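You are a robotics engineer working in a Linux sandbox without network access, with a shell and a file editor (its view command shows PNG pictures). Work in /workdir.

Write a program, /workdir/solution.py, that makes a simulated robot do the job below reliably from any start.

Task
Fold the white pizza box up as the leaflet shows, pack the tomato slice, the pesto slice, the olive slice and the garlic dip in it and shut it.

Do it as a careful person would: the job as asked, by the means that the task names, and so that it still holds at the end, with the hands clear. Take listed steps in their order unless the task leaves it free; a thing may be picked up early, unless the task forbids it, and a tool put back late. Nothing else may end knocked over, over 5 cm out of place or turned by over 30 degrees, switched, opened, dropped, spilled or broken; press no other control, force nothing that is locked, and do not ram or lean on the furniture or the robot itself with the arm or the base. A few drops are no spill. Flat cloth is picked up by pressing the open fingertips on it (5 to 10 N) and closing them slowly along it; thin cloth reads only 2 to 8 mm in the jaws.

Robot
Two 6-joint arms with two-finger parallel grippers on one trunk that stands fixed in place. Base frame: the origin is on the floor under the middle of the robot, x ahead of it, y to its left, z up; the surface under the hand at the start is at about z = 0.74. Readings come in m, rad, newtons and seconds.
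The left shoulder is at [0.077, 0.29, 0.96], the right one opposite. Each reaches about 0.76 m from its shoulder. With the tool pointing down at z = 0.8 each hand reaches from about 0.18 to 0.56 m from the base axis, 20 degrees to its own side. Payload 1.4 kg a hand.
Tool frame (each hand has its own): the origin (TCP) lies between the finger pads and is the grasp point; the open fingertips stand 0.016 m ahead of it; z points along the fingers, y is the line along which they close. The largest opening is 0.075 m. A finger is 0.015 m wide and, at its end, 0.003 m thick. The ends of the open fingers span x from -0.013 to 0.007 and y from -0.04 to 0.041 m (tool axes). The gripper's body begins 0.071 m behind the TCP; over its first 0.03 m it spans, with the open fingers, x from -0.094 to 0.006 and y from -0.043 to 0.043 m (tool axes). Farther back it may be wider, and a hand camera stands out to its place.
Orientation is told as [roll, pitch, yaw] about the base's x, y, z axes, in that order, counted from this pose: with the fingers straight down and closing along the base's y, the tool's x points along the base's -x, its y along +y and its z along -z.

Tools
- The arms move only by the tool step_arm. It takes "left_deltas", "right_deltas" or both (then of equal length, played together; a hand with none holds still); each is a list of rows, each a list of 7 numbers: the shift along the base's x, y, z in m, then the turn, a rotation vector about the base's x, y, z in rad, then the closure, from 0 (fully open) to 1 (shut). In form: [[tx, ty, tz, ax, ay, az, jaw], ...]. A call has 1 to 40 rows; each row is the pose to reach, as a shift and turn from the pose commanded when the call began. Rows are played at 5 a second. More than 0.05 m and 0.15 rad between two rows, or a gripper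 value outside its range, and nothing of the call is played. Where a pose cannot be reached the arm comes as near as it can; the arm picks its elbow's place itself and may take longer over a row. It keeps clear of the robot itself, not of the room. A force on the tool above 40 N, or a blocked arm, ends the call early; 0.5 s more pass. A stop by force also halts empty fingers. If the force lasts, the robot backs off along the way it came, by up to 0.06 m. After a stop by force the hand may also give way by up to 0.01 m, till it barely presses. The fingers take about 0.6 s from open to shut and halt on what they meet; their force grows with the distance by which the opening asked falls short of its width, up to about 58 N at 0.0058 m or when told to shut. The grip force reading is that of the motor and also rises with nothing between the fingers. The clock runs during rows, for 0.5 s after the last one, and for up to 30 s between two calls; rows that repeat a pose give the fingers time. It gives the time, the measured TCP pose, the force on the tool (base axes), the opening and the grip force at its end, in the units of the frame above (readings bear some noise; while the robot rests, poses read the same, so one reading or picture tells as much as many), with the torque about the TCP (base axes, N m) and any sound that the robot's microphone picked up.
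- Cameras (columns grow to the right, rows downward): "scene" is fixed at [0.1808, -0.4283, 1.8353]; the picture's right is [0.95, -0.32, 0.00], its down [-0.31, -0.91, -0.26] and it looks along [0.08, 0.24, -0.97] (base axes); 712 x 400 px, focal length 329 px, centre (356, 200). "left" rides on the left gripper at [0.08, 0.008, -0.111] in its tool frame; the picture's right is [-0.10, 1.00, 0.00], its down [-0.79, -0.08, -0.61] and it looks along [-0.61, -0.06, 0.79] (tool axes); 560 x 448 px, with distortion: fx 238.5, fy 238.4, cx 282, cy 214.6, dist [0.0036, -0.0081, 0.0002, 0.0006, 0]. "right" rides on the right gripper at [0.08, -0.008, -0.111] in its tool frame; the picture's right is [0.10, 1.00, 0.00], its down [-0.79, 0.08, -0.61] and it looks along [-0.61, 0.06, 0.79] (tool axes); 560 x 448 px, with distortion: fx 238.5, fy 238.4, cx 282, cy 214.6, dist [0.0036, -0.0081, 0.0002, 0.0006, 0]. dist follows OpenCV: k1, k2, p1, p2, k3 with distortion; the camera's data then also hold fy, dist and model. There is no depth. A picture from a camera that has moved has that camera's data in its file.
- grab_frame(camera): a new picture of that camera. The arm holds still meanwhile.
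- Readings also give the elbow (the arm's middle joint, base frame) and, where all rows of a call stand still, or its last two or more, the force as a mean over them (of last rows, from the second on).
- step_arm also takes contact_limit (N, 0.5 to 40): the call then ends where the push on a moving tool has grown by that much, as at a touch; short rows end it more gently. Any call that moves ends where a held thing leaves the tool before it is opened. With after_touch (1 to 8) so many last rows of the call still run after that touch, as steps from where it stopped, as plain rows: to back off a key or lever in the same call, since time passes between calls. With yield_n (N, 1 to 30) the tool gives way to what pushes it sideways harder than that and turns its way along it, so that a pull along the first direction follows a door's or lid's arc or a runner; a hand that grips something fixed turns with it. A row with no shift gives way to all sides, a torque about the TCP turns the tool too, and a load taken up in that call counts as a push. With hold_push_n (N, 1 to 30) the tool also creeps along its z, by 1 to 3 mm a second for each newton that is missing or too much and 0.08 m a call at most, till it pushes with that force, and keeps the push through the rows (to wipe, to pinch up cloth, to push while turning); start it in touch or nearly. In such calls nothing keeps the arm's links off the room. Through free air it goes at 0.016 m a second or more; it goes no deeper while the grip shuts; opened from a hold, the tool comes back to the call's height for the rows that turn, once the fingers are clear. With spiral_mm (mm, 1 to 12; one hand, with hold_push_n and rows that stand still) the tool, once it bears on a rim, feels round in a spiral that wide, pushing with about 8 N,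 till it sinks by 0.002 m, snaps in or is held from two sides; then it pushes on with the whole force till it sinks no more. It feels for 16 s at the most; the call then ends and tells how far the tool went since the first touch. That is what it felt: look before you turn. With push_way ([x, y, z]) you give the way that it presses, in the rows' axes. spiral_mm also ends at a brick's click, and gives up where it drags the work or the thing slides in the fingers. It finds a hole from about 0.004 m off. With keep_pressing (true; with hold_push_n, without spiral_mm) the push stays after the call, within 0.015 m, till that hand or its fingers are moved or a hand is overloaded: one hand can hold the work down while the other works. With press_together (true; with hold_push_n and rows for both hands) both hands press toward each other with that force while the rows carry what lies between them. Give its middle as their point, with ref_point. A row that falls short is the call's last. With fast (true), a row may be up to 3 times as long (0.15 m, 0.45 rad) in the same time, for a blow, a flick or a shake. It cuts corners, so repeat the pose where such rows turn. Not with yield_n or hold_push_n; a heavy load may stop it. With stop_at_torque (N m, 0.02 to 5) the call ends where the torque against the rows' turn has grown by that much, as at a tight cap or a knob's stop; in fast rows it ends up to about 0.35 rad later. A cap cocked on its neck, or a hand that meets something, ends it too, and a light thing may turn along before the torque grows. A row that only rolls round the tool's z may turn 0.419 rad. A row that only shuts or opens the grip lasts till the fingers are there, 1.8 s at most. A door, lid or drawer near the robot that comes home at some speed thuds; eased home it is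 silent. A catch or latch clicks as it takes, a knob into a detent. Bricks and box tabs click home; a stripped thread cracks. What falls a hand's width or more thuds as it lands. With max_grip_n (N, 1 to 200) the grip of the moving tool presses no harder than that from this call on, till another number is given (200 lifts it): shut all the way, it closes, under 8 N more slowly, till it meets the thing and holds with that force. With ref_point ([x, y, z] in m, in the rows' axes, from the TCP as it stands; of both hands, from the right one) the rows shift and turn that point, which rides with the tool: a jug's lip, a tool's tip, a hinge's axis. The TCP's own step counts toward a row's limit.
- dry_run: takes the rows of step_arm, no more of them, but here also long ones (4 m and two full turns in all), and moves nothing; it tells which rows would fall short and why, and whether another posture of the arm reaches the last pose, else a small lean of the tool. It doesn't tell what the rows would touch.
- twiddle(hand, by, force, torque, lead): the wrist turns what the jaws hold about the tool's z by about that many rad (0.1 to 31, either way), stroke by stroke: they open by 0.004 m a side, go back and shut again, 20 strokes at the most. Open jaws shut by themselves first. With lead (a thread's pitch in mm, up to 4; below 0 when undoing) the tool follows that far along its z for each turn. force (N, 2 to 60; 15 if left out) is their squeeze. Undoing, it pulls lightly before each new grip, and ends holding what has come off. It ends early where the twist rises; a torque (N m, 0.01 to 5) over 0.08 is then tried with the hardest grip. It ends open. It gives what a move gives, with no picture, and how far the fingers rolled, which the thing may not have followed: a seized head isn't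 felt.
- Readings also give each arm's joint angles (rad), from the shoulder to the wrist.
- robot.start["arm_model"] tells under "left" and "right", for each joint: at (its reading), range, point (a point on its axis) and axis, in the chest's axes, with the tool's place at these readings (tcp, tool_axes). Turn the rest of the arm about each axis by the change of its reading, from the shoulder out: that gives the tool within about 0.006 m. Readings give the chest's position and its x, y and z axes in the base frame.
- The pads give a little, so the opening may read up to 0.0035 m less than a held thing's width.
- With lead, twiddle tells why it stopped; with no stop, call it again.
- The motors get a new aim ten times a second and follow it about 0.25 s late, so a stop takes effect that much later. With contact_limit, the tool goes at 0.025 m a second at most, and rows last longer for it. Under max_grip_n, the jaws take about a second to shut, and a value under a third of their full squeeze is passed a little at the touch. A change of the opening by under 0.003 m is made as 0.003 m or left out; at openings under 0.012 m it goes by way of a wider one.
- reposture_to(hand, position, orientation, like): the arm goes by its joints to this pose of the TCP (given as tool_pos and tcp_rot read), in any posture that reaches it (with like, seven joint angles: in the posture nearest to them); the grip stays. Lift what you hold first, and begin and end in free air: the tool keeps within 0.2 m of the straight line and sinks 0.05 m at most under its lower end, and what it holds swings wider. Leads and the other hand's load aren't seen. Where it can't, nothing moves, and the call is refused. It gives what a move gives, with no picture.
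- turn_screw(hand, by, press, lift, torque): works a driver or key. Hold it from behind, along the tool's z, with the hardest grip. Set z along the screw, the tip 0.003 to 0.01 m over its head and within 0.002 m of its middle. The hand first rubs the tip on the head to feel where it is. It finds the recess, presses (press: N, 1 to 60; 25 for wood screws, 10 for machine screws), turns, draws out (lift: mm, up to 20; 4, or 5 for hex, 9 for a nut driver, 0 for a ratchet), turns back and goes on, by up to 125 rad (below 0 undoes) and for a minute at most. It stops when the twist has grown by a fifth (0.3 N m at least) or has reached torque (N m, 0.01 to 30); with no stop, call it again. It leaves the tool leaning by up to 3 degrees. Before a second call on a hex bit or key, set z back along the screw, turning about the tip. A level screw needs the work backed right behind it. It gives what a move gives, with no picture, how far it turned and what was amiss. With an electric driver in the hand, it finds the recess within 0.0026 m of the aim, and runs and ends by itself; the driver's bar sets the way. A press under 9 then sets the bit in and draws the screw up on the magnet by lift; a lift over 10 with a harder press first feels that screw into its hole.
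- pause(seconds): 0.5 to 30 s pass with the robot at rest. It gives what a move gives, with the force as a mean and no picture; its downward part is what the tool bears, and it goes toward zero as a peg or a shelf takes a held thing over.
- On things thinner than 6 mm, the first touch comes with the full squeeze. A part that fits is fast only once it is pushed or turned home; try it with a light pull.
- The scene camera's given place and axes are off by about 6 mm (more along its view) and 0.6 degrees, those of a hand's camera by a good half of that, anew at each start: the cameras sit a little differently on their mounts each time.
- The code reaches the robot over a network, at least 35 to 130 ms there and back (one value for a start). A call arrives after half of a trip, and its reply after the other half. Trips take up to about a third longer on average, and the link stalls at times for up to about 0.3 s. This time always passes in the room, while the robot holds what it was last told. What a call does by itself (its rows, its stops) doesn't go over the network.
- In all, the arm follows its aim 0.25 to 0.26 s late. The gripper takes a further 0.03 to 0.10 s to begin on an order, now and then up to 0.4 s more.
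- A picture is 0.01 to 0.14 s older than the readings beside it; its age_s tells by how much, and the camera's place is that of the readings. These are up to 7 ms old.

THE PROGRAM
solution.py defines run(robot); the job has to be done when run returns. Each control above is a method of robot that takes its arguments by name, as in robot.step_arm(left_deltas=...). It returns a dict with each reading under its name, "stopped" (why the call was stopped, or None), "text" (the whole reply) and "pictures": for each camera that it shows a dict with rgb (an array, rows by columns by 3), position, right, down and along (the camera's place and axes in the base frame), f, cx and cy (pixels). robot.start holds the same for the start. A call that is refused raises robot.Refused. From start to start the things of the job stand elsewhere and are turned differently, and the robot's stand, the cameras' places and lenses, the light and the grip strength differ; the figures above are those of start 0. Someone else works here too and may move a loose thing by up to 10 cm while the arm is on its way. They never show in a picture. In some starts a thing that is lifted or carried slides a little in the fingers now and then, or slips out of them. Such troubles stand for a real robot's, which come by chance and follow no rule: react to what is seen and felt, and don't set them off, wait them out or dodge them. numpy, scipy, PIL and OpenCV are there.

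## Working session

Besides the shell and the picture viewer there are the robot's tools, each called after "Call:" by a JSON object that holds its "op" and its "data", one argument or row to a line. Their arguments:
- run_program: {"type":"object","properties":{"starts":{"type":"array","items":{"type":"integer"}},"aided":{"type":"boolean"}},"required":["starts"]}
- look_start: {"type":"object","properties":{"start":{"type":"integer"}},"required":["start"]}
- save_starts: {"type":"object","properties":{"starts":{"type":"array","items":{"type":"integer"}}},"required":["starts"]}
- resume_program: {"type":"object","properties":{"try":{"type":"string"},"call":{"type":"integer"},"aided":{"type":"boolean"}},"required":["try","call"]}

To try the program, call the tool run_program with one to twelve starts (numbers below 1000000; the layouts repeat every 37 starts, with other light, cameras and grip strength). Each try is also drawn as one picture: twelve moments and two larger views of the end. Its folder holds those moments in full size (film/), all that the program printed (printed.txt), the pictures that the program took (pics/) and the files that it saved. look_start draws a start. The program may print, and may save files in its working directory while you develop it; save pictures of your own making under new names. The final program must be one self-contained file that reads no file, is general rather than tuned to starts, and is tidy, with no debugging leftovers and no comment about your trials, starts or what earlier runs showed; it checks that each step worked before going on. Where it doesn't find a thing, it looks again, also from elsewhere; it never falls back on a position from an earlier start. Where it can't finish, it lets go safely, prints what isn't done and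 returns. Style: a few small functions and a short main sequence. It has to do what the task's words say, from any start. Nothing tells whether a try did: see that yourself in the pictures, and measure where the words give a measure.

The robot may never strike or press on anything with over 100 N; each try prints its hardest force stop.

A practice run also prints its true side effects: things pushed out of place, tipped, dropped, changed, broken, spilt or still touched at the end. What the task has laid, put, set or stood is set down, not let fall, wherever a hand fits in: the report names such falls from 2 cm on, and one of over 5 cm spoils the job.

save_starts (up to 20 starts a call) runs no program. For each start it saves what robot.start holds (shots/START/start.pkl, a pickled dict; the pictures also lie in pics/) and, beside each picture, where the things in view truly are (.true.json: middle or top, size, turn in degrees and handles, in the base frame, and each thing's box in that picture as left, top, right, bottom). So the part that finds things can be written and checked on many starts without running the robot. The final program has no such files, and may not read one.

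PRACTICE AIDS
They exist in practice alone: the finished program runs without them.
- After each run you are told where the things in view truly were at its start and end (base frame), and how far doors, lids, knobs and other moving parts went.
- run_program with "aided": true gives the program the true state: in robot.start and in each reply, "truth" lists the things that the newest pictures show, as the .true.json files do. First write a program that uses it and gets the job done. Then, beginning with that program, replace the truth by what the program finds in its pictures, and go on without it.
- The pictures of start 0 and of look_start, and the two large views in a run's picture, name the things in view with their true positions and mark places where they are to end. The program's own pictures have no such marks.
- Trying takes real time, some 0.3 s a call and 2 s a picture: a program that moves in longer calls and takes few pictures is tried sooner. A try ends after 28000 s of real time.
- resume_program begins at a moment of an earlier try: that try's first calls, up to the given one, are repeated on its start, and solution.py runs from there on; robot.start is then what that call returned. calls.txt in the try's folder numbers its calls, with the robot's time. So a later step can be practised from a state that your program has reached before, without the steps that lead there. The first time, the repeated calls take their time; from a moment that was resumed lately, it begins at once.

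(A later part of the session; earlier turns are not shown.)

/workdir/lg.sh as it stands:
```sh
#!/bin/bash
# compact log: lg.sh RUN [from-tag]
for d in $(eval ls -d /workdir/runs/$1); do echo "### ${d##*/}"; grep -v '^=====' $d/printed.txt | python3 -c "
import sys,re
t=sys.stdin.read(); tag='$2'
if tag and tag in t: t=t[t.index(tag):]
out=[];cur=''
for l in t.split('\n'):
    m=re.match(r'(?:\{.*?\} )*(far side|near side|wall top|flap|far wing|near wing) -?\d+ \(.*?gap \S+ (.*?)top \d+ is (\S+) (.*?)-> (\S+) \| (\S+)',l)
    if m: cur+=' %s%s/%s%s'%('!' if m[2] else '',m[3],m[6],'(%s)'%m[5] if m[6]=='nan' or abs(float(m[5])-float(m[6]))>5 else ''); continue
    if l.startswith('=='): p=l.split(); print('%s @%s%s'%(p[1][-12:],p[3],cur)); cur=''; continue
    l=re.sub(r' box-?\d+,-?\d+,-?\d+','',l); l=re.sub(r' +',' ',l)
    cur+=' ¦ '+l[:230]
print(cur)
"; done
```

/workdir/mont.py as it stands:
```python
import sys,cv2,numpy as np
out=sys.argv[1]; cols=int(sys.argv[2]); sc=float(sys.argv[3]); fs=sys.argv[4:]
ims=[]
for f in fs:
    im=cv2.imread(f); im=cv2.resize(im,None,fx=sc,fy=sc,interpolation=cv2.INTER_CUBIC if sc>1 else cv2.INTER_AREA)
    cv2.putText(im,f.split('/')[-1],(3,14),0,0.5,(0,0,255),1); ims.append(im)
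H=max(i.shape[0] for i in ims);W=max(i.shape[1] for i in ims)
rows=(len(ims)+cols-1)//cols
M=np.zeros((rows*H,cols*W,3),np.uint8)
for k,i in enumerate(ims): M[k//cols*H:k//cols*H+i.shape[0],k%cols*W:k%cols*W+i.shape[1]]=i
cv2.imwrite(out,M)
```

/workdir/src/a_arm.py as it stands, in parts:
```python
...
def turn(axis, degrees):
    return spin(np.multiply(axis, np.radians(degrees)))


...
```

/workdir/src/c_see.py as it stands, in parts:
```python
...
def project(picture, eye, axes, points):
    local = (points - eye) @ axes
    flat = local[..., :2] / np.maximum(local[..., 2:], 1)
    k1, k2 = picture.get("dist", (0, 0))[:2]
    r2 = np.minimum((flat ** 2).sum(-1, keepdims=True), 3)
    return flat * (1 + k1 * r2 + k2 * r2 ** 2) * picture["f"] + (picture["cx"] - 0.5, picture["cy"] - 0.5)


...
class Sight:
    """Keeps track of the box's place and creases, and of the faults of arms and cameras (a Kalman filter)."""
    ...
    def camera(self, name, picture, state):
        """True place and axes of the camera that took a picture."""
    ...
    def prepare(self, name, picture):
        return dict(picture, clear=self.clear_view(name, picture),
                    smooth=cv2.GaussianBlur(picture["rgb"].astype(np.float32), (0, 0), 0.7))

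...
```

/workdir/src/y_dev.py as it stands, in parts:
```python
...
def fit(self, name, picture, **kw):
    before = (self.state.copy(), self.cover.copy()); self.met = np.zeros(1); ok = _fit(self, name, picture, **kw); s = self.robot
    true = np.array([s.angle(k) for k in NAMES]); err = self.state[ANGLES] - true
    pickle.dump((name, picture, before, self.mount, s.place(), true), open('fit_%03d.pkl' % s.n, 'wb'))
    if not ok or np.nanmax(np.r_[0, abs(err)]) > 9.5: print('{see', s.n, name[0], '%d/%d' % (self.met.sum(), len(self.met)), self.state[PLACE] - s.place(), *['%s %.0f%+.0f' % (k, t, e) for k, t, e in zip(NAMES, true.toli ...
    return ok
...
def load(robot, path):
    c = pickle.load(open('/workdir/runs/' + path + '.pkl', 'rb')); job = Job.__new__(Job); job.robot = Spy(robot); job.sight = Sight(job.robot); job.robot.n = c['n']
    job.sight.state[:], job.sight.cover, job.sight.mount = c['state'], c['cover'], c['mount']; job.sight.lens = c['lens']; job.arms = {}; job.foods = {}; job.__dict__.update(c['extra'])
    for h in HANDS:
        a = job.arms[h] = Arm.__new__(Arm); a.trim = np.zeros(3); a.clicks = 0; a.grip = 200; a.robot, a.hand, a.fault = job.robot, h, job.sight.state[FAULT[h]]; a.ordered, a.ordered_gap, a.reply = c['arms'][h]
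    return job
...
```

View /workdir/v/m.png

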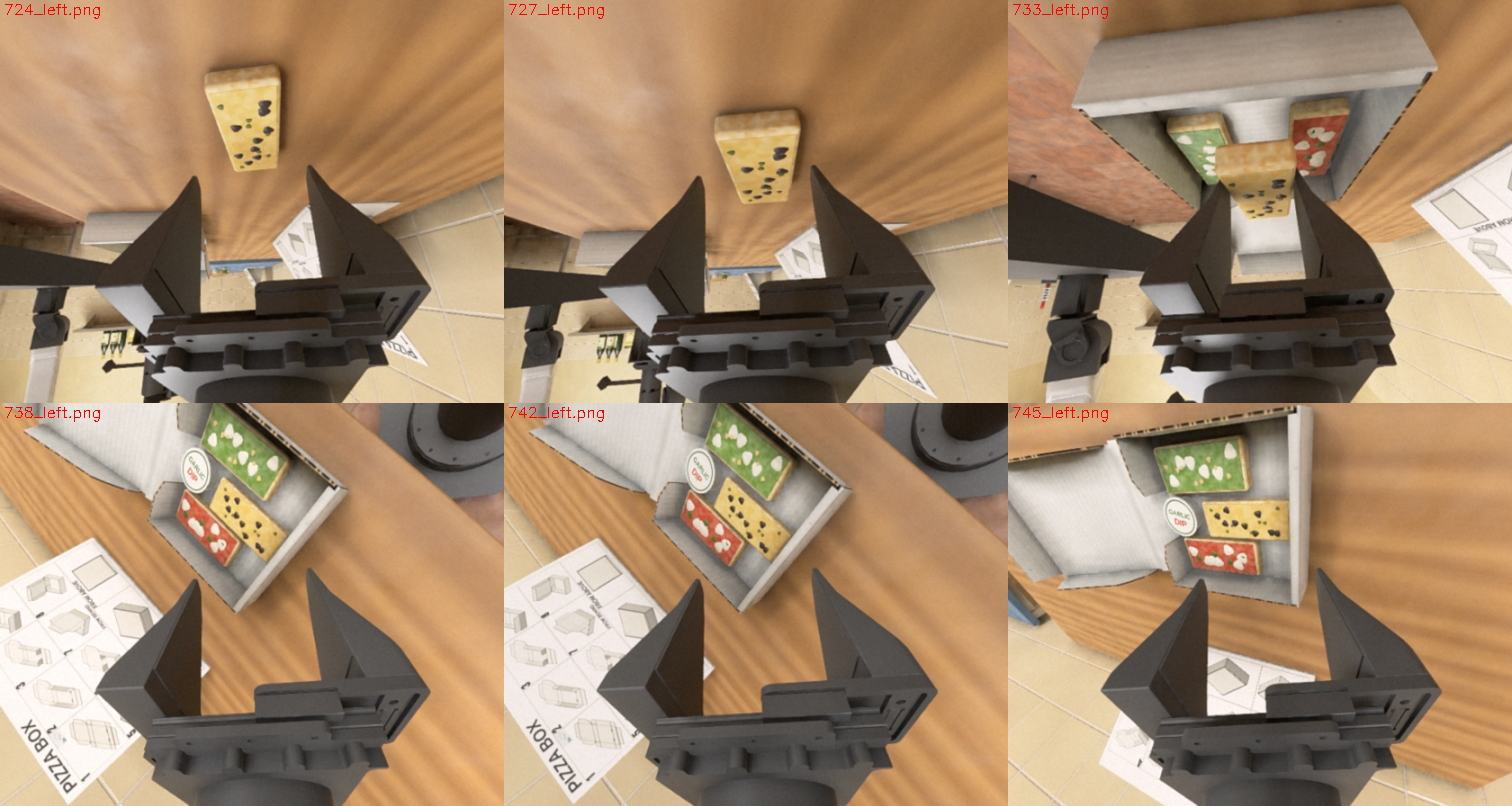

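```bash
cd /workdir; cat src/c_see.py | sed -n 1,269p; cat t24.py
```

```text
# ---------------------------------------------------------------- seeing

PLACE, ANGLES, SLACK = slice(0, 3), slice(3, 18), slice(18, 24)
MOUNT = {"scene": slice(24, 30), "left": slice(30, 36), "right": slice(36, 42)}
FAULT = {"left": slice(42, 54), "right": slice(54, 66)}
REACHES = (30, 20, 12, 8, 5, 3)                              # pixels within which an edge is sought, round by round
FINGER = np.array([(-51.7, 39.5, -39.6), (-9.8, 37.7, 9.6), (3.5, 38.9, 16.3), (3.5, 41.9, 16.8), (3.5, 46.4, -10.4),
                   (3.5, 64.5, -52.8)])                     # outline of an open finger, tool frame


def told_pose(picture):
    axes = np.array([picture["right"], picture["down"], picture["along"]]).T
    return np.multiply(picture["position"], 1000), Rotation.from_matrix(axes).as_matrix()


def project(picture, eye, axes, points):
    local = (points - eye) @ axes
    flat = local[..., :2] / np.maximum(local[..., 2:], 1)
    k1, k2 = picture.get("dist", (0, 0))[:2]
    r2 = np.minimum((flat ** 2).sum(-1, keepdims=True), 3)
    return flat * (1 + k1 * r2 + k2 * r2 ** 2) * picture["f"] + (picture["cx"] - 0.5, picture["cy"] - 0.5)


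def peak(before, top, after):
    """Offset of a parabola's vertex from the middle of three samples."""
    return np.clip(0.5 * (before - after) / (before - 2 * top + after - 1e-6), -1, 1)


def slopes(function, state, indices):
    base, steps = function(state), np.eye(len(state))[indices] * 1e-4
    table = np.zeros((len(base), len(state)))
    table[:, indices] = np.transpose([function(state + step) - base for step in steps]) / 1e-4
    return table


def find_edges(image, pixels, normals, reach):
    """How far along each normal white card gives way to something brown or dark, and whether it does."""
    steps = np.arange(-reach - 3.5, reach + 3.6, 0.5)
    line = pixels[:, None] + normals[:, None] * steps[:, None]
    red, blue = (map_coordinates(image[..., c], [line[..., 1], line[..., 0]], order=1, mode="nearest") for c in (0, 2))
    warm = (red - blue) / (red + 20)
    fall = blue[:, 4:-8] - blue[:, 8:-4]
    ends = (np.maximum(warm[:, 12:], warm[:, 9:-3]) - warm[:, :-12] > 0.11) | (blue[:, 9:-3] < 0.72 * blue[:, :-12])
    ends &= warm[:, 1:-11] < 0.3
    strength = np.minimum(fall / (blue[:, 2:-10] + 30), 0.3) * ends * (1 - 0.4 * abs(steps[6:-6]) / reach)
    rows, best = np.arange(len(line)), strength.argmax(1)
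    found = strength[rows, best] > 0.08
    for _ in range(4):
        best = np.clip(best, 1, fall.shape[1] - 2)
        around = [fall[rows, best + k] for k in (-1, 0, 1)]
        offset = steps[6 + best] + 0.5 * peak(*around)
        best = best + np.argmax(around, 0) - 1
    return offset, found


class Sight:
    """Keeps track of the box's place and creases, and of the faults of arms and cameras (a Kalman filter)."""

    def __init__(self, robot):
        self.robot = robot
        self.state, spread = np.zeros(66), np.zeros(66)
        spread[PLACE], spread[ANGLES], spread[MOUNT["scene"]] = (40, 40, 5), 0.2, [8] * 3 + [0.012] * 3
        self.mount, self.lens = {}, {}
        self.load = None             # points on the food that the left hand holds
        for hand in HANDS:
            spread[MOUNT[hand]] = [3.5] * 3 + [0.006] * 3
            spread[FAULT[hand]] = [0.015] * 3 + [0.03] * 3 + [0.01] * 3 + [1.5] * 3
            self.state[FAULT[hand]][7] = -0.02
        self.cover = np.diag(spread ** 2)

    def angle(self, name):
        return self.state[ANGLES][NAMES.index(name)]

    def expect(self, name, angle, spread):
        """A crease was worked on: it should now stand near this angle."""
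        index = ANGLES.start + NAMES.index(name)
        self.state[index], self.cover[index], self.cover[:, index] = angle, 0, 0
        self.cover[index, index] = spread ** 2

    def loosen(self, shift, twist):
        self.cover[PLACE, PLACE] += np.diag([shift, shift, twist]) ** 2

    def camera(self, name, picture, state):
        """True place and axes of the camera that took a picture."""
        eye, axes = told_pose(picture)
        error, slack = state[MOUNT[name]], state[SLACK]
        if name == "scene":
            return eye + error[:3], spin(error[3:]) @ axes
        offset, facing = self.mount[name]
        rot = axes @ facing.T
        pos, rot = true_pose(name, joints(name, eye - rot @ offset, rot)[0], state[FAULT[name]])
        return pos + rot @ (offset + error[:3]) + slack[:3], spin(slack[3:]) @ rot @ spin(error[3:]) @ facing

    def correct(self, state, table, misses, weights):
        """The state and covariance that agree best with the belief and with these measurements."""
        gain = np.linalg.solve(np.eye(66) + self.cover @ (table.T * weights) @ table, self.cover)
        return self.state + gain @ (table.T * weights) @ (misses + table @ (state - self.state)), (gain + gain.T) / 2

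    def learn_mount(self, hand, picture):
        """Finds how the hand's camera sits, from where the open fingertips show."""
        offset, facing = self.mount[hand]
        light = picture["rgb"].max(2).astype(np.float32)

        def outlines(state):
            error = state[MOUNT[hand]]
            return np.array([project(picture, offset + error[:3], spin(error[3:]) @ facing, FINGER * (1, s, 1))
                             for s in (1, -1)])

        misses = []
        for outline in outlines(self.state):
            x, y = np.round(outline[2]).astype(int) - (16, 8)
            shape = cv2.fillPoly(np.ones((256, 256), np.float32), [np.int32((outline - (x, y) + 0.5) * 8)], 0)
            window = light[y - 25:y + 57, x - 25:x + 57]
            match = cv2.matchTemplate(np.minimum(window, 0.5 * (np.median(window) + window.min())),
                                      cv2.resize(shape, (32, 32), interpolation=cv2.INTER_AREA), cv2.TM_CCOEFF_NORMED)
            v, u = np.add(np.unravel_index(match[1:-1, 1:-1].argmax(), (49, 49)), 1)
            if match[v, u] < 0.8:
                return
            misses += [u - 25 + peak(*match[v, u - 1:u + 2]), v - 25 + peak(*match[v - 1:v + 2, u])]
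        table = slopes(lambda state: outlines(state)[:, 2].ravel(), self.state, np.r_[MOUNT[hand]])
        self.state[:], self.cover = self.correct(self.state, table, np.array(misses), np.full(4, 1.0))

    def clear_view(self, name, picture):
        """Mask of the picture without its border and without the open gripper."""
        clear = np.zeros(picture["rgb"].shape[:2], np.uint8)
        clear[4:-4, 4:-4] = 1
        if name in HANDS:
            offset, facing = self.mount[name]
            finger = np.vstack([FINGER, (-94, 45, -54), (5, 45, -71), (5, 64, -63)])
            body = np.array([(x, y, z) for x in (-94, 8) for y in (-47, 47) for z in (-69, -120)])
            for part in (finger, finger * (1, -1, 1), body):
                pixels = project(picture, offset + self.state[MOUNT[name]][:3], facing, part)
                hull = cv2.convexHull(np.int32(np.clip(pixels, -2000, 2000)))
                cv2.polylines(cv2.fillConvexPoly(clear, hull, 0), [hull], True, 0, 9)
        return clear

    def prepare(self, name, picture):
        return dict(picture, clear=self.clear_view(name, picture),
                    smooth=cv2.GaussianBlur(picture["rgb"].astype(np.float32), (0, 0), 0.7))

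    def edges(self, shot, eye, axes, state):
        """The card's edges that should show: their numbers, places, pixels, and outward normals in the picture."""
        origins, frames = panel_frames(state[PLACE], state[ANGLES])
        frame = frames[EDGE_PANEL]
        points = origins[EDGE_PANEL] + np.einsum("nij,nj->ni", frame, EDGE_POINT)
        out, face, sight = np.einsum("nij,nj->ni", frame, EDGE_OUT), frame[:, :, 2], unit(eye - points)
        facing, partner = np.sum(sight * face, 1), np.sum(sight * frames[EDGE_PARTNER, :, 2], 1)
        points = points + face * np.sign(facing)[:, None] * CARD / 2
        pixels = project(shot, eye, axes, points)
        normals = unit(project(shot, eye, axes, points + np.cross(face, out)) - pixels)[:, ::-1] * (1, -1)
        normals *= np.sign(np.sum(normals * (project(shot, eye, axes, points + out) - pixels), 1))[:, None]
        shown = ((map_coordinates(shot["clear"], pixels.T[::-1], order=0) > 0) & ((points - eye) @ axes[:, 2] > 40)
                 & (abs(facing) > 0.15) & ((EDGE_PARTNER < 0) | (facing * partner < 0)))
        shown[shown] = ~hidden((points - 2 * out)[shown], eye, origins, frames)
        return np.flatnonzero(shown), points[shown], pixels[shown], normals[shown], origins, frames

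    def settle(self, name, shot, state, reaches, ignored=()):
        """Draws the model's edges onto those in the picture."""
        def pose(guess):
            place, axes = self.camera(name, shot, guess)
            return np.r_[place, between(first, axes)]

        first = self.camera(name, shot, state)[1]
        camera_slopes = slopes(pose, state, np.r_[SLACK, MOUNT[name], FAULT.get(name, slice(0, 0))])
        for reach in reaches:
            eye, axes = self.camera(name, shot, state)
            numbers, points, pixels, normals, origins, frames = self.edges(shot, eye, axes, state)
            misses, found = find_edges(shot["smooth"], pixels, normals, reach)
            carried = CARRIES[EDGE_PANEL[numbers]]
            found &= ~carried[:, list(ignored)].any(1)
            pull = np.stack([np.sum((project(shot, eye, axes, points + 0.1 * e) - pixels) * normals, 1) * 10
                             for e in (X, Y, Z)], 1)
            table = -np.c_[pull, np.cross(points - eye, pull)] @ camera_slopes
            table[:, PLACE] = np.c_[pull[:, :2], np.radians(np.cross(points - origins[0], pull)[:, 2])]
            for i, panel in list(enumerate(PANELS.values()))[1:]:
                moment = np.cross(points - origins[i] - frames[i] @ [*panel.hinge, 0], pull)
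                table[:, ANGLES.start + i] = np.radians(moment @ frames[i] @ np.cross([*panel.out, 0], Z)) * carried[:, i]
            start = state
            for scale in np.maximum(reach / np.array([2, 3, 5, 7]), 0.6):
                left = misses - table @ (state - start)
                state, cover = self.correct(state, table, left, found / (1 + (left / scale) ** 2) ** 1.5 / (2.5 * scale) ** 2)
        return state, cover, found & (abs(left) < 1.2)

    def agreement(self, name, shot, state):
        """How many of the model's edge points the picture bears out."""
        _, _, pixels, normals, _, _ = self.edges(shot, *self.camera(name, shot, state), state)
        misses, found = find_edges(shot["smooth"], pixels, normals, 4)
        return np.sum(found * np.exp(-misses ** 2 / 8) - 0.2)

    def search(self, name, shots, states, indices):
        """The values of these angles that the pictures bear out best, also far from what was expected."""
        expected, spread = self.state[indices], np.diag(self.cover)[indices] ** 0.5

        def merit(angles):
            states[:, indices] = angles
            surprise = np.minimum(((angles - expected) / spread) ** 2, 9).sum()
            return sum(self.agreement(name, *pair) for pair in zip(shots, states)) - surprise

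        def climbed(angles):
            for index in np.tile(indices, min(len(indices), 2)):
                angles = max((np.where(indices == index, angle, angles) for angle in np.arange(-10, 121, 2.5)), key=merit)
            return angles
        return max(map(climbed, (expected, 0 * expected)[:len(indices)]), key=merit, default=expected)

    def refine(self, name, shots, slack):
        """Updates the belief from pictures of one camera; tells of each edge point in view whether it was met."""
        unsure, met = np.flatnonzero(np.diag(self.cover)[ANGLES] > 4 ** 2), []
        self.new_slack(slack)
        states = np.array([self.settle(name, shot, self.state, REACHES, unsure)[0] for shot in shots])
        indices = ANGLES.start + unsure
        self.state[indices] = states[:, indices] = self.search(name, shots, states, indices)
        for shot, state in zip(shots, states):
            self.new_slack(slack)
            self.state[:], self.cover, found = self.settle(name, shot, state, (5, 3, 2))
            met += list(found)
        return np.array(met + [False])

    def seek(self, name, shots, slack):
        """Tries places all round the box's old one, and takes that which the pictures bear out best."""
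        old, unsure = self.state[:2].copy(), np.flatnonzero(np.diag(self.cover)[ANGLES] > 4 ** 2)
        self.loosen(15, 4)
        self.new_slack(slack)

        def settled(shift):
            self.state[:2] = old + shift
            state = self.settle(name, shots[0], self.state, REACHES, unsure)[0]
            return sum(self.agreement(name, shot, state) for shot in shots), *state[PLACE]
        self.state[PLACE] = max(settled(shift) for shift in np.mgrid[-100:101:25, -100:101:25].reshape(2, -1).T
                                if np.hypot(*shift) < 115)[1:]

    def fit(self, name, pictures, slack=1.2):
        """Updates the belief, also where the box has been moved; False if the pictures do not show it."""
        shots = [self.prepare(name, picture) for picture in pictures]
        if self.load is not None:
            hull = cv2.convexHull(np.int32(project(shots[0], *self.camera(name, shots[0], self.state), self.load)))
            cv2.polylines(cv2.fillConvexPoly(shots[0]["clear"], hull, 0), [hull], True, 0, 60)
        before = self.state.copy(), self.cover.copy()
        met = self.refine(name, shots, slack)
        if met.mean() < 0.38:
            unmoved = (self.state.copy(), self.cover) if met.mean() > 0.25 else before
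            self.state[:], self.cover = before[0], before[1].copy()
            self.seek(name, shots, slack)
            moved = self.refine(name, shots, slack)
            note(None, f'   seek {name} {met.sum()}/{len(met)} -> {moved.sum()}/{len(moved)} {self.state[PLACE] - before[0][PLACE]}')
            if moved.mean() > 0.38 and moved.sum() > max(1.4 * met.sum(), 45):
                return True
            self.state[:], self.cover = unmoved
        self.met = met  # dev
        return met.mean() > 0.25

    def new_slack(self, slack):
        self.state[SLACK], self.cover[SLACK], self.cover[:, SLACK] = 0, 0, 0
        self.cover[SLACK, SLACK] = np.diag([slack] * 3 + [0.005] * 3) ** 2

    def telling(self, lens, eye, axes, names):
        """For each named crease and some wrong angles of it: how many edge points a picture would show elsewhere."""
        numbers, points, pixels, normals, origins, frames = self.edges(lens, eye, axes, self.state)
        rays = points + 3 * np.einsum("nij,nj->ni", frames[EDGE_PANEL[numbers]], EDGE_OUT[numbers]) - eye
        worth = 1 - 0.7 * hidden(eye + rays * (TABLE - eye[2]) / rays[:, 2:], eye, origins, frames)
        counts = []
        for name in names:
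            origin, frame = origins[NAMES.index(name)], frames[NAMES.index(name)]
            pivot, axis = origin + frame @ [*PANELS[name].hinge, 0], frame @ np.cross([*PANELS[name].out, 0], Z)
            for off in (-25, -7, 7, 25):
                moved = project(lens, eye, axes, pivot + (points - pivot) @ turn(axis, -off)) - pixels
                counts.append(np.minimum(np.sum(moved * normals, 1) ** 2 / 25, 1) @ (worth * CARRIES[EDGE_PANEL[numbers], NAMES.index(name)]))
        return np.array(counts + [worth @ (abs(normals[:, k]) > 0.7) / 3 for k in (0, 1)])
import glob,re,pickle,sys
src=''.join(open(f).read() for f in sorted(glob.glob('src/[a-w]_*.py')))
src=re.sub(r'(?m)^(\s*)note\(.*$',r'\1pass',src); exec(src)
np.set_printoptions(precision=2,suppress=True,linewidth=170)
def mkjob(path):
    c=pickle.load(open(path,'rb')); job=Job.__new__(Job); job.sight=Sight(None); job.sight.state[:]=c['state']; job.sight.cover=c['cover']; job.sight.mount,job.sight.lens=c['mount'],c['lens']; job.arms={}; job.foods={}; job.__dict__.update(c['extra'])
    for h in HANDS:
        a=job.arms[h]=Arm.__new__(Arm); a.hand,a.fault,a.trim=h,job.sight.state[FAULT[h]],np.zeros(3); a.ordered,a.ordered_gap,a.reply=c['arms'][h]
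    return job
if __name__=='__main__':
  for f in sorted(glob.glob('runs/072_start*/ck_fold_front_earnear.pkl')):
    job=mkjob(f); a=job.arms['left']; p=job.place
    out=[]
    for pl in (p,STATION+(12,0,-3.5),STATION+(0,-12,-3.5)):
        job.sight.state[:3]=pl
        out.append([a.order_for(roll_aim(job,-58,t,90,55,120,34,l,0,-1))[1] for t,l in ((26,0),(22,0),(30,0),(26,4))])
    print(f[9:16],p.round(),*np.array(out))
  print(np.degrees(a.order_for(roll_aim(job,-58,26,90,55,120,34,0,0,-1))[0]))
```

```bash
cd /workdir; cat src/d_find.py src/f_fold.py
```

```text
def top_view(shot, eye, axes, corner, size, cell, height=TABLE):
    """A picture laid onto a level plane (rows along x, columns along y), and where it has something to show."""
    grid = np.stack([*np.mgrid[:size[0], :size[1]] * cell + np.reshape(corner, (2, 1, 1)), np.full(size, height)], -1)
    pixels = project(shot, eye, axes, grid).astype(np.float32)
    shown = (cv2.remap(shot["clear"], pixels, None, cv2.INTER_NEAREST) > 0) & ((grid - eye) @ axes[:, 2] > 40)
    return cv2.remap(shot["smooth"], pixels, None, cv2.INTER_LINEAR), shown


def stencil(shapes, yaw, half, cell):
    """Flat shapes turned by yaw, drawn about the middle of a square top view."""
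    mask = np.zeros((2 * half + 1, 2 * half + 1), np.uint8)
    for corners in shapes:
        cells = (corners @ turn(Z, yaw)[:2, :2].T / cell + half)[:, ::-1]
        cv2.fillPoly(mask, [np.int32(np.round(cells * 16))], 1, shift=4)
    return mask.astype(np.float32)


def find_blank(shot, eye, axes):
    """How well the flat blank is matched in a picture (up to 2), and its place."""
    corner, cell = np.array([0, -900]), 6
    view, inside = top_view(shot, eye, axes, corner, (160, 260), cell)
    warm = (view[..., 0] - view[..., 2]) / (view[..., 0] + 20)
    card = inside & (warm < 0.22) & (view[..., 2] > 0.55 * np.percentile(view[..., 2][inside], 97))
    look = np.float32(card) - (inside & (warm > 0.28))
    best = (-1, None)
    for yaw in range(-60, 61, 3):
        shape = cv2.dilate(stencil([p.corners for p in PANELS.values()], yaw, 72, cell), None)
        rim = cv2.dilate(shape, None, iterations=4) - shape
        shape = cv2.erode(shape, None)
        score = cv2.filter2D(look, -1, shape / shape.sum() - rim / rim.sum(), borderType=cv2.BORDER_CONSTANT)
        spot = np.unravel_index(score.argmax(), score.shape)
        best = max(best, (score[spot], (*(corner + np.multiply(spot, cell)), yaw)), key=lambda found: found[0])
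    return best


DIP = "garlic dip"
SLICES = {"tomato slice": (23, 60), "pesto slice": (-95, -38), "olive slice": (-36, -8)}     # hues, from the wood's
FOODS = [*SLICES, DIP]
HEIGHT = dict(zip(FOODS, (18, 18, 18, 22)))
CELL = 1.5                                                                                   # of the top views of food


def outline(name, grown=0):
    """Corners of a piece of food; a slice lies along its own y axis."""
    if name == DIP:
        return (25.5 + grown) * np.c_[cos(np.arange(0, 360, 15)), sin(np.arange(0, 360, 15))]
    return np.array(whole([(25 + grown, 57.5 + grown), (25 + grown, -57.5 - grown)]))


def colours(rgb):
    """Hue (0 is yellow, 90 red) and saturation."""
    red, green, blue = np.moveaxis(np.log(rgb + 4), -1, 0)
    return np.degrees(np.arctan2(red - green, green - blue)), np.hypot(red - green, green - blue)


def ramp(values, middle, width):
    return np.clip((values - middle) / width + 0.5, 0, 1)


def best_match(scores, yaws):
    """Score, place in the top view and yaw at which scores(yaw) is highest."""
    found = []
    for yaw in yaws:
        score = scores(yaw)
        i, j = np.add(np.unravel_index(score[1:-1, 1:-1].argmax(), np.subtract(score.shape, 2)), 1)
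        found.append((score[i, j], (i + peak(*score[i - 1:i + 2, j])) * CELL, (j + peak(*score[i, j - 1:j + 2])) * CELL, yaw))
    return max(found)


def band_mean(look, inside, outside, yaw):
    """The mean of a top view over the band between two outlines, set at each of its places."""
    weights = cv2.GaussianBlur(np.subtract(*(stencil([shape], yaw, 55, CELL) for shape in (outside, inside))), (0, 0), 1)
    return cv2.filter2D(np.float32(look), -1, weights / weights.sum(), borderType=cv2.BORDER_CONSTANT)


def match_dip(view, shown):
    """Finds the dip by the print on its lid: a green ring, a green word and a red one."""
    red, green, _ = np.moveaxis(np.log(view + 4), -1, 0)
    look = np.pad(np.dstack([red - green, green / 3]), ((16, 16), (16, 16), (0, 0)))
    grid = np.mgrid[-16:17, -16:17] * CELL
    white = band_mean((colours(view)[1] < 0.35) & shown, outline(DIP, -25), outline(DIP, -2), 0)

    def scores(yaw):
        u, v = np.tensordot(turn(Z, yaw)[:2, :2], grid, 1)
        greens = np.exp(-(np.hypot(u, v) - 21.7) ** 2 / 4) + ramp(-abs(u), -16, 3) * ramp(-abs(v + 5), -3, 4)
        reds = 1.3 * ramp(-abs(u), -9.5, 3) * ramp(-abs(v - 6.5), -4, 4)
        lid = np.float32(np.dstack([reds - 0.4 * greens, -(reds + 0.7 * greens) / 3]))
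        match = cv2.matchTemplate(look, lid, cv2.TM_CCOEFF_NORMED, mask=np.float32(np.hypot(u, v) < 23.5))
        return np.nan_to_num(match, posinf=0) * (abs(match) < 1) * ramp(white, 0.55, 0.3)
    return best_match(scores, range(0, 360, 15))


def match_slice(name, view, shown, wood, eye):
    """Finds a slice by the hue of its sauce; the eye's place is counted from the top view's corner."""
    hue, rich = colours(view)
    look = ramp(hue - wood, SLICES[name][0], 8) * (1 - ramp(hue - wood, SLICES[name][1], 6))
    look = np.float32(look * ramp(rich, 0.25, 0.12) * ramp(view.max(2), 50, 20) * shown)
    if name == "olive slice":
        rim, sink = -1, HEIGHT[name] / eye[2]            # its sides may look like its top
    else:
        rim, sink = -2.5, 0                              # the sauce has a crust round it, and cheese on it
        look = cv2.morphologyEx(look, cv2.MORPH_CLOSE, np.uint8(stencil([outline(DIP, -15)], 0, 8, CELL)))

    def scores(yaw, below=0, sink=0):
        around = [cv2.convexHull(np.float32([*top, *(top + (below - top) * sink)]))[:, 0]
                  for top in (outline(name, rim + 1), outline(name, rim + 9))]
        return band_mean(look, outline(name, rim - 12), outline(name, rim), yaw) - band_mean(look, *around, yaw)

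    _, x, y, yaw = best_match(scores, range(0, 180, 6))
    below = (eye[:2] - (x, y)) @ turn(Z, yaw)[:2, :2]
    return best_match(lambda yaw: scores(yaw, below, sink), yaw + np.arange(-5, 6))


def find_food(name, shot, eye, axes, middle, reach, level=0):
    """How well (up to 1) a piece of food is matched within reach of middle, and its place (x, y, yaw)."""
    corner = np.subtract(middle[:2], reach + 70)
    view, shown = top_view(shot, eye, axes, corner, (int(2 * (reach + 70) / CELL),) * 2, CELL, TABLE + level + HEIGHT[name])
    hues, richness = colours(shot["smooth"][::4, ::4])
    wood = np.median(np.r_[hues[(richness > 0.3) & (abs(hues - 35) < 11)], 35])
    score, x, y, yaw = match_dip(view, shown) if name == DIP else match_slice(name, view, shown, wood, eye - (*corner, TABLE + level))
    return score, np.r_[corner + (x, y), yaw]


# ---------------------------------------------------------------- creasing a panel that lies on the table

def pinch_gap(anchor, length, fold, lean):
    """Opening at which the outer finger touches a panel, with the inner fingertip `anchor` inside the crease."""
    if fold - lean > 90:
        return ((anchor - 2) * sin(fold) + 1.5 + 1.5 * cos(fold)) / sin(fold - lean)
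    return (anchor - 2) * cos(lean) + length * cos(fold - lean) + 1.5 * sin(fold - lean) - 1.5


def pinch_aims(name, grasp, place):
    """Gives a function that makes the aims of a pinch across a crease of the box at this place."""
    along, sense, tilt = grasp
    out = turn(Z, place[2]) @ [*PANELS[name].out, 0]
    crease = np.cross(Z, out)
    point = [*place[:2], TABLE + CARD] + turn(Z, place[2]) @ [*PANELS[name].hinge, 0] + crease * along
    upright = turn(out, tilt) @ np.array([sense * crease, sense * out, -Z]).T

    def aim(anchor, lean, gap, height=0.0, press=0.0, squeeze=0.0):
        return Aim(point - out * anchor + Z * height, turn(crease, -lean) @ upright, max(0, gap - squeeze),
                   (-6 * np.sign(upright[2, 0].round(2)), -sense * (gap / 2 + 2), TIP), -press * (Z + out * 0.25 * (squeeze > 0)))
    return aim


def best_pinch(job, name, path, spots, tilts=range(-30, 31, 10), later=lambda grasp: []):
    """The pinch that best keeps the aims path(aim) clear of the box, and these and later(grasp) in reach."""
    def rate(grasp):
        aims = path(pinch_aims(name, grasp, job.place))
        return job.arms["right"].margin(aims + later(grasp)), job.room(aims[1:], (name, "inner wall"))

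    def cost(grasp):
        margin, room = rate(grasp)
        return abs(grasp[2]) / 300 + abs(grasp[0]) / 1000 - min(margin, 0.2) - min(room, 6) / 20 + 10 * (margin < 0.02)

    return min(((along, sense, tilt) for along in spots for sense in (1, -1) for tilt in tilts), key=cost)


def land(arm, aim, press):
    """Sets the fingertips down and presses; aim(height, press) makes the aims. Gives the height at which they rest."""
    arm.move([aim(4, 0), aim(-1, 0), aim(-1, 2), aim(-1, 6)], speed=90)
    level = arm.miss(aim(0, 6))[2]
    arm.move([aim(level, share * press) for share in (0.5, 0.7, 0.85, 1)])
    return level


def nudge(job, name, length, fold, bend):
    """Holds the card down with the inner finger, and rolls the panel up with the outer one, by bend at most."""
    arm = job.arms["right"]
    anchor, rise = min(length, 71 - length * cos(fold)), length * sin(fold)
    start, roll, press = (-2, 30, 20) if fold < 7 else (0, 38, 19) if fold < 18 else (0, 37, 18)
    steep, gap = fold > 34, pinch_gap(anchor, length, fold, start)
    wide = min(OPEN, gap + 9)
    grasp = best_pinch(job, name, lambda aim: [aim(anchor, 0, OPEN, 80), aim(anchor, start, wide, 0, press),
                                               aim(anchor, roll, 55, 0, press), aim(anchor, roll, 15 if steep else 55, 0, press)],
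                       (-50, -25, 0, 25, 50) if "side" in name else (-25, 0, 20))
    job.approach("right", pinch_aims(name, grasp, job.place)(anchor, start, OPEN, rise + 20))
    aim = pinch_aims(name, grasp, job.place)
    level = land(arm, lambda height, push: aim(anchor, start, wide, height, push), press)
    if fold < 7:
        inner = np.array(aim(anchor, start, wide).at)
        start += np.degrees((arm.where(inner)[0][2] - arm.where(inner * (1, -1, 1))[0][2] - 2.6) / wide)
        arm.move([aim(anchor, start, wide, level, press)])
    arm.move([aim(anchor, start, 71 if wide > 71 else gap, level, press)]
             + [aim(anchor, start, gap, level, press, 8 if fold < 7 else 5)] * 3, grip=13)
    note(None, f'{name} {fold:.0f} {grasp} lev {level:.1f} gap {arm.gap:.0f}/{gap:.0f}', end=' ')
    inside, path = anchor + (arm.gap - gap) * (not steep), []
    for lean in np.arange(roll, start + 1, -4)[::-1]:
        top = min(bend, lean + np.degrees(np.arcsin(min(1, (inside * sin(lean) + rise) / length))))
        gap = pinch_gap(inside, length, top, lean)
        path.append(aim(anchor, lean, gap, level, press, 8 - 3 * lean / roll if fold < 7 else 2 + 2 * lean / roll * (not steep)))
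    if steep:
        top = min(bend, roll + np.degrees(np.arccos((2.3 - inside) * cos(roll) / length)))
        path += [aim(anchor, roll, width, level, press, 2) for width in np.arange(pinch_gap(inside - 2, length, top, roll), gap, 3.2)[::-1]]
    held = arm.move(path, wait=9 if steep else 5 * (fold >= 7), grip=20 if steep else 13)
    note(None, f'top {top:.0f} is {job.robot.angle(name):.0f}', end=' ')
    if held:
        arm.move([aim(anchor, lean, gap, level, push) for lean, gap, push in
                  np.linspace((roll, arm.gap + 3, press), (roll / 2, max(arm.gap + 12, 55), 6), 7)])
    point, rot = arm.where()
    arm.move([Aim(point + 5 * Z, rot, min(OPEN, arm.gap + 8)), Aim(point + 25 * Z, rot), aim(anchor, 0, OPEN, 70)])
    return min(0.72 * top - 12, 86)


def crease(job, name, length, bend, goal):
    """Works on a crease till it stays at goal or beyond."""
    seen = "inner wall" if name == "wall top" else name
    for _ in range(14):
        fold = job.sight.angle(seen)
        if fold > goal:
            return
        job.sight.expect(seen, nudge(job, name, length, fold, bend + 5 * (fold > bend / 2)), 12)
        for other_name, panel in PANELS.items():
            if name in (other_name, panel.parent) and other_name != seen and (name != seen or job.sight.angle(seen) > 70):
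                job.sight.expect(other_name, -8 if name == seen else 3, 3.9)
        job.sight.loosen(10, 3)
        job.look("right", [seen])
        note(job, f'-> {job.sight.angle(seen):.0f}', seen)
    raise Failed(f"the {name} does not stay up")


def take_wall(job, name, spots, tilts=range(-30, 31, 10), later=lambda grasp: []):
    """Shuts the right hand on an upright panel, leaning so as not to bend it inward. Gives the grasp."""
    arm = job.arms["right"]
    grasp = best_pinch(job, name, lambda aim: [aim(20, 0, 40, 75), aim(20, 0, 40, 20)], spots, tilts, later)
    job.approach("right", pinch_aims(name, grasp, job.place)(37, 0, OPEN, 70))
    aim = pinch_aims(name, grasp, job.place)
    arm.move([aim(20, 0, 36, 60), aim(20, 0, 36, 15), aim(2, -2.5, 0, 15)], speed=120, wait=1.6, grip=50)
    if not 0.3 < arm.gap < 8:
        let_wall_go(job, name, grasp)
        raise Failed(f"the fingers missed the {name}")
    return grasp


def let_wall_go(job, name, grasp):
    aim = pinch_aims(name, grasp, job.place)
    job.arms["right"].move([aim(17, 0, 30, 15)] * 3 + [aim(17, 0, 30, 70)], speed=120)


def shift(job, goal):
    """Takes the box by its far side and slides it to goal, turning it early on the way."""
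    for _ in range(4):
        if np.hypot(*(goal - job.place)[:2]) < 12 and abs(goal[2] - job.yaw) < 3.5:
            return
        grasp = take_wall(job, "far side", (-30, 0, 30),
                          later=lambda grasp: [pinch_aims("far side", grasp, goal)(20, 0, 40, height) for height in (20, 75)])
        places = job.place + (goal - job.place) * np.minimum(np.outer(np.linspace(0, 1, 7), (1, 1, 2)), 1)
        job.arms["right"].move([pinch_aims("far side", grasp, place)(2, -2.5, 0, 15.5) for place in places], speed=80, wait=0.4)
        job.sight.state[PLACE] = goal
        let_wall_go(job, "far side", grasp)
        job.sight.loosen(6, 3)
        job.look("right", ["far side"])
        note(job, f'shifted {job.place}')
    raise Failed("the box does not come to its place")


def drag(job):
    """Slides the blank under two fingertips to where the right hand reaches round both its sides."""
    arm = job.arms["right"]
    for _ in range(5):
        step = np.r_[np.clip(job.place[:2], (392, -370), (402, -160)) - job.place[:2], 0]
        if abs(step[0]) < 24 and abs(step[1]) < 45:
            return
        spot = job.at(0, 0, CARD)

        def aim(rot, share, height, press=0):
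            return Aim(spot + share * step + height * Z, rot, push=press * (0.55 * (share > 0) * unit(step) - Z))

        rot = reachable(job, "right", spot, [facing(bearing("right", spot))], lambda rot: [aim(rot, 0, 70), aim(rot, 0, 0, 14)])
        job.approach("right", aim(rot, 0, 70))
        level = land(arm, lambda height, press: aim(rot, 0, height, press), 14)
        arm.move([aim(rot, share, level, 14) for share in np.linspace(0.1, 1, 6)], speed=60, wait=0.2)
        arm.move([aim(rot, 1, 2), aim(rot, 1, 20)], speed=60)
        job.sight.state[PLACE] += step
        job.sight.loosen(15, 4)
        job.look("right")
        note(job, f'drag {step} level {level:.1f} {job.place}')
    raise Failed("the blank does not slide")
```

```bash
cd /workdir; cat > t30.py <<'E'
import sys; from t24 import *
def rectbox(run, n, z=21):
    name, pics, before, mount, place, true = pickle.load(open(f'runs/{run}/fit_{n:03d}.pkl','rb'))
    s = Sight(None); s.state[:], s.cover = before; s.mount = mount; s.fit(name, pics)
    shot = s.prepare(name, pics[0]); eye, axes = s.camera(name, shot, s.state)
    g = np.stack([*np.mgrid[-110:110:0.5, -110:110:0.5], np.full((440,440), 0)], -1)[..., [1,0,2]]
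    P = g @ turn(Z, s.state[2]).T + (*s.state[:2], 740+z)
    im = cv2.remap(shot['rgb'], project(shot, eye, axes, P).astype(np.float32), None, cv2.INTER_CUBIC)
    for x in range(-100,101,25): cv2.line(im,((x+110)*2,0),((x+110)*2,440),(255,255,255) if x else (0,0,255),1)
    return im[::-1]
ims=[rectbox(a.split(':')[0], int(a.split(':')[1])) for a in sys.argv[1:]]
cv2.imwrite('v/m.png', np.hstack(ims)[...,::-1])
E
ls runs/079_start14/fit_6[67]* runs/079_start14/fit_68*; python3 t30.py 079_start14:677 079_start14:681 079_start43:567 079_start47:678
```

```text
runs/079_start14/fit_672.pkl
runs/079_start14/fit_677.pkl
runs/079_start14/fit_681.pkl
runs/079_start14/fit_684.pkl
```

View /workdir/v/m.png

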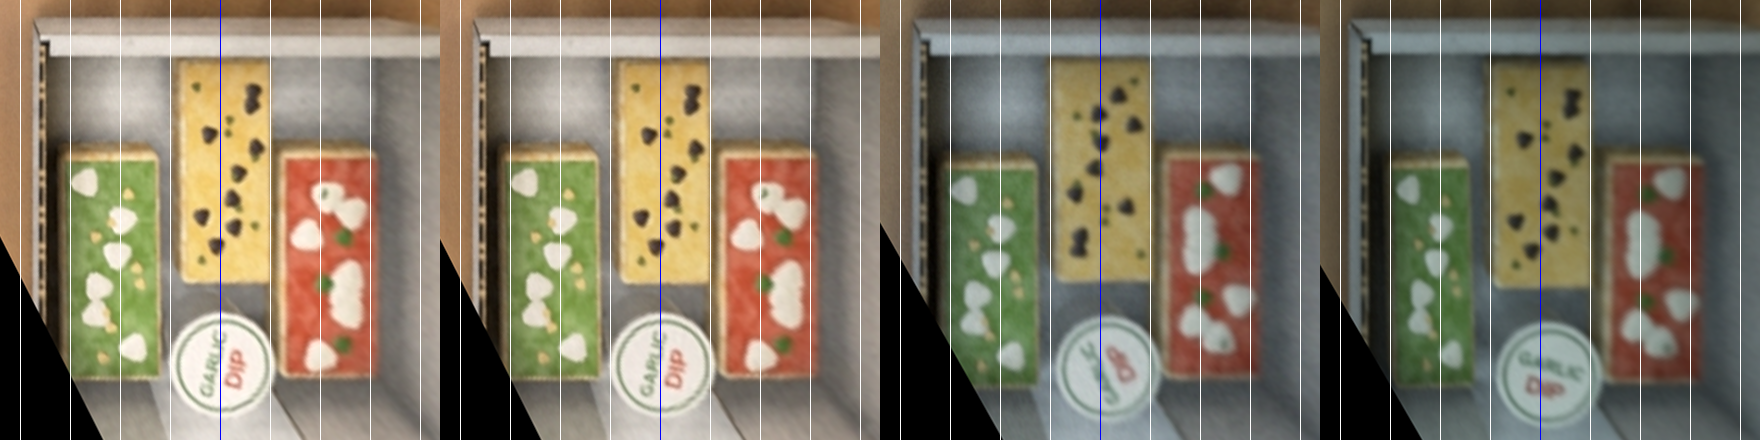

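```bash
cd /workdir; ./lg.sh '079_start43' | sed -E 's/\{see[^}]*\} //g' | sed -n '9,14p' | cut -c1-700; sed -n '566,600p' runs/079_start43/calls.txt; ls runs/079_start43/film;  ls runs/079_start43/pics/*.png | tail -32 | xargs -n1 basename | tr '\n' ' '; for s in 8 19 18 46 15 0 50 42 54 14 47; do grep -A1 -h '^up ' runs/079_start$s/printed.txt | sed -E 's/\{see[^}]*\} //g' | cut -c1-60 | tr '\n' ' '; grep -h 'tucked' runs/079_start$s/printed.txt | sed -E 's/\{see[^}]*\} //g' | cut -c1-100; done
```

```text
creaseflap @375 48/19 80/44 128/76 136/81
creasefarwin @415 17/17 !36/36 147/88
creasenearwi @468 ¦ [! 421 4 (right hand): the force on the tool passed its limit at 46 N ] near wing 0 (0, 1, 0) lev -0.8 gap 66/68 top 46 is 1 -> 1 | 1 g74/0 F1,0,-1  44/19 69/37 144/84(99)
raise_lid @486 ¦ hold 1.7 up [ 1.8 -19. 10.4] | nan 14 48 g2/54 F2,-1,4  ¦ -> 20 -1 | 21 -2 81 g75/0 F-2,-2,-1 
packgarlic @503 ¦ gar 0.28 moved [-1.1 0.7] err [13.9 -7.3] gar 0.27 moved [-0.1 -0.1] err [13.9 -7.4] (30, 0, 0) gap 50.0/10.9 ¦ down 50.0/10.9 in box 0.33 pull [-2.6 0.4] true [ 2 -71 14 -64 0]
packtomato @519 ¦ tom 0.28 moved [-0.9 -3.2] err [ 14.1 -10.2] tom 0.27 moved [0.6 0.4] err [14.7 -9.7] (30, 0, 0) gap 43.2/3.4 ¦ down 43.2/3.6 in box 0.27 pull [-1.4 -3.9] true [ 56 -24 12 0 0]
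566 1399.5 s step_arm
567 1399.5 s grab_frame
568 1405.8 s step_arm
569 1406.7 s step_arm
570 1411.9 s step_arm
571 1412.9 s step_arm
572 1412.9 s grab_frame
573 1414.2 s step_arm
574 1416.3 s step_arm
575 1417.7 s step_arm
576 1423.3 s step_arm
577 1430.9 s step_arm
578 1436.7 s step_arm
579 1438.1 s step_arm
580 1443.3 s step_arm
581 1444.2 s step_arm
582 1450.9 s step_arm
583 1451.8 s step_arm
584 1451.9 s grab_frame
585 1455.5 s step_arm
586 1456.5 s step_arm
587 1456.5 s grab_frame
588 1470.0 s step_arm
589 1471.0 s step_arm
590 1471.0 s grab_frame
591 1472.0 s step_arm
592 1472.1 s grab_frame
593 1480.9 s step_arm
594 1481.0 s grab_frame
595 1482.0 s step_arm
596 1482.0 s grab_frame
597 1496.9 s step_arm
598 1504.2 s step_arm
599 1504.2 s grab_frame
600 1505.6 s step_arm
00_0s.png
01_49s.png
02_95s.png
03_158s.png
04_251s.png
05_362s.png
06_571s.png
07_759s.png
08_942s.png
09_1171s.png
10_1378s.png
11_1661s.png
565_left.png 570_left.png 576_left.png 580_left.png 583_left.png 593_left.png 595_left.png 600_left.png 606_left.png 609_left.png 612_left.png 619_left.png 626_left.png 631_left.png 644_right.png 647_right.png 650_right.png 652_right.png 654_right.png 656_right.png 659_right.png 662_right.png 665_right.png 671_right.png 673_right.png 675_left.png 691_right.png 694_right.png 699_right.png 702_right.png 708_right.png 711_right.png hold 2.4 tucked [-1.1  1.4  2.1] | nan 84 92 92 88 g0/44 F-1,0,1 box377,-93,3 
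hold 2.8 tucked [1.4 1.1 1.2] | nan 84 95 88 89 g0/43 F0,0,3 box383,-92,-1 
hold 3.4 tucked [-0.4  2.2  4.5] | nan 83 97 90 89 g0/43 F0,0,2 box385,-91,1 
hold 2.6 tucked [-0.5  0.7 -2. ] | nan 86 91 89 92 g0/44 F3,1,0 box375,-97,3 
hold 2.4 tucked [0.4 2.8 1.9] | nan 84 94 88 89 g0/36 F1,0,2 box405,-95,1 
hold 3.9 tucked [0.9 2.2 2.8] | nan 84 93 91 91 g0/42 F0,0,2 box390,-96,1 
hold 3.6 tucked [-1.2  1.   1.7] | nan 85 95 88 88 g0/44 F1,1,2 box402,-91,3 
hold 3.1 tucked [1.4 2.6 3.1] | nan 84 92 88 90 g0/42 F-2,0,2 box385,-91,2 
hold 2.7 tucked [0.7 3.7 2.5] | nan 84 92 88 91 g0/37 F-1,0,2 box384,-92,2 
hold 2.3 tucked [-0.2  0.7  5.2] | nan 82 94 90 91 g0/43 F1,0,3 box378,-103,1 
hold 2.9 tucked [0.4 3.3 1.6] | nan 84 99 88 91 g0/42 F0,0,3 box395,-92,-1 
```

```bash
cd /workdir; p=runs/079_start43/pics; python3 mont.py v/m.png 3 0.9 $p/{626,631}_left.png $p/{644,647,650,659}_right.png; ./lg.sh '079_start{43,8,19,18,46,15,0,50,42,54,14,47}' | grep raise_lid | sed -E 's/\{see[^}]*\} //g' | cut -c1-120
```

```text
raise_lid @564 ¦ shifted [389.8 -91.9 2.2] | g75/0 F0,0,0  ¦ hold 1.8 up [ 1.5 -15.8 9.7] | nan 14 45 g2/58 F2,-2,3  ¦ -
raise_lid @591 ¦ shifted [386.8 -92.3 2.4] | g73/0 F1,0,-1  ¦ hold 0.7 up [ -1. -18.6 10. ] | nan 14 47 g2/57 F-1,-2,2  
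raise_lid @477 ¦ hold 1.6 up [ 2.6 -18.1 11.3] | nan 14 48 g2/50 F1,-2,4  ¦ -> 20 -1 | 21 -2 80 g73/0 F-1,0,0 
raise_lid @509 ¦ hold 2.5 up [ 4.7 -19. 7.5] | nan 14 46 g2/58 F0,-3,3  ¦ -> 21 -1 | 21 -2 78 g73/0 F-2,0,0 
raise_lid @475 ¦ hold 2.3 up [ -0.4 -21.2 10.2] | nan 14 49 g2/54 F2,0,6  ¦ -> 20 -1 | 20 -2 78 g75/0 F0,-1,0 
raise_lid @440 ¦ hold 1.3 up [ 1.4 -19.6 11.2] | nan 14 48 g2/54 F2,-2,5  ¦ -> 20 -1 | 20 -2 80 g73/0 F-2,0,-1 
raise_lid @486 ¦ hold 1.7 up [ 1.8 -19. 10.4] | nan 14 48 g2/54 F2,-1,4  ¦ -> 20 -1 | 21 -2 81 g75/0 F-2,-2,-1 
raise_lid @496 ¦ hold 0.9 up [ 2. -18.1 8.8] | nan 14 46 g2/60 F-1,-3,4  ¦ -> 21 -1 | 22 -2 79 g73/0 F-1,1,0 
raise_lid @596 ¦ hold 1.4 up [ 2.1 -15.8 7.7] | nan 15 45 g2/58 F1,-1,4  ¦ -> 21 -0 | 22 -2 78 g73/0 F1,0,1 
raise_lid @456 ¦ shifted [389.6 -90.9 2.6] | g75/0 F0,0,0  ¦ hold 1.8 up [ 0.8 -18.8 7.7] | nan 14 46 g2/57 F-2,-3,2  ¦ 
raise_lid @499 ¦ hold 1.8 up [ 1.8 -18.3 10.8] | nan 14 48 g2/50 F1,-2,4  ¦ -> 21 -2 | 21 -2 79 g75/0 F-1,0,-1 
raise_lid @487 ¦ hold 1.9 up [ 2.2 -16.8 8. ] | nan 14 45 g2/57 F1,-2,3  ¦ -> 21 -1 | 21 -2 79 g73/0 F-2,0,0 
```

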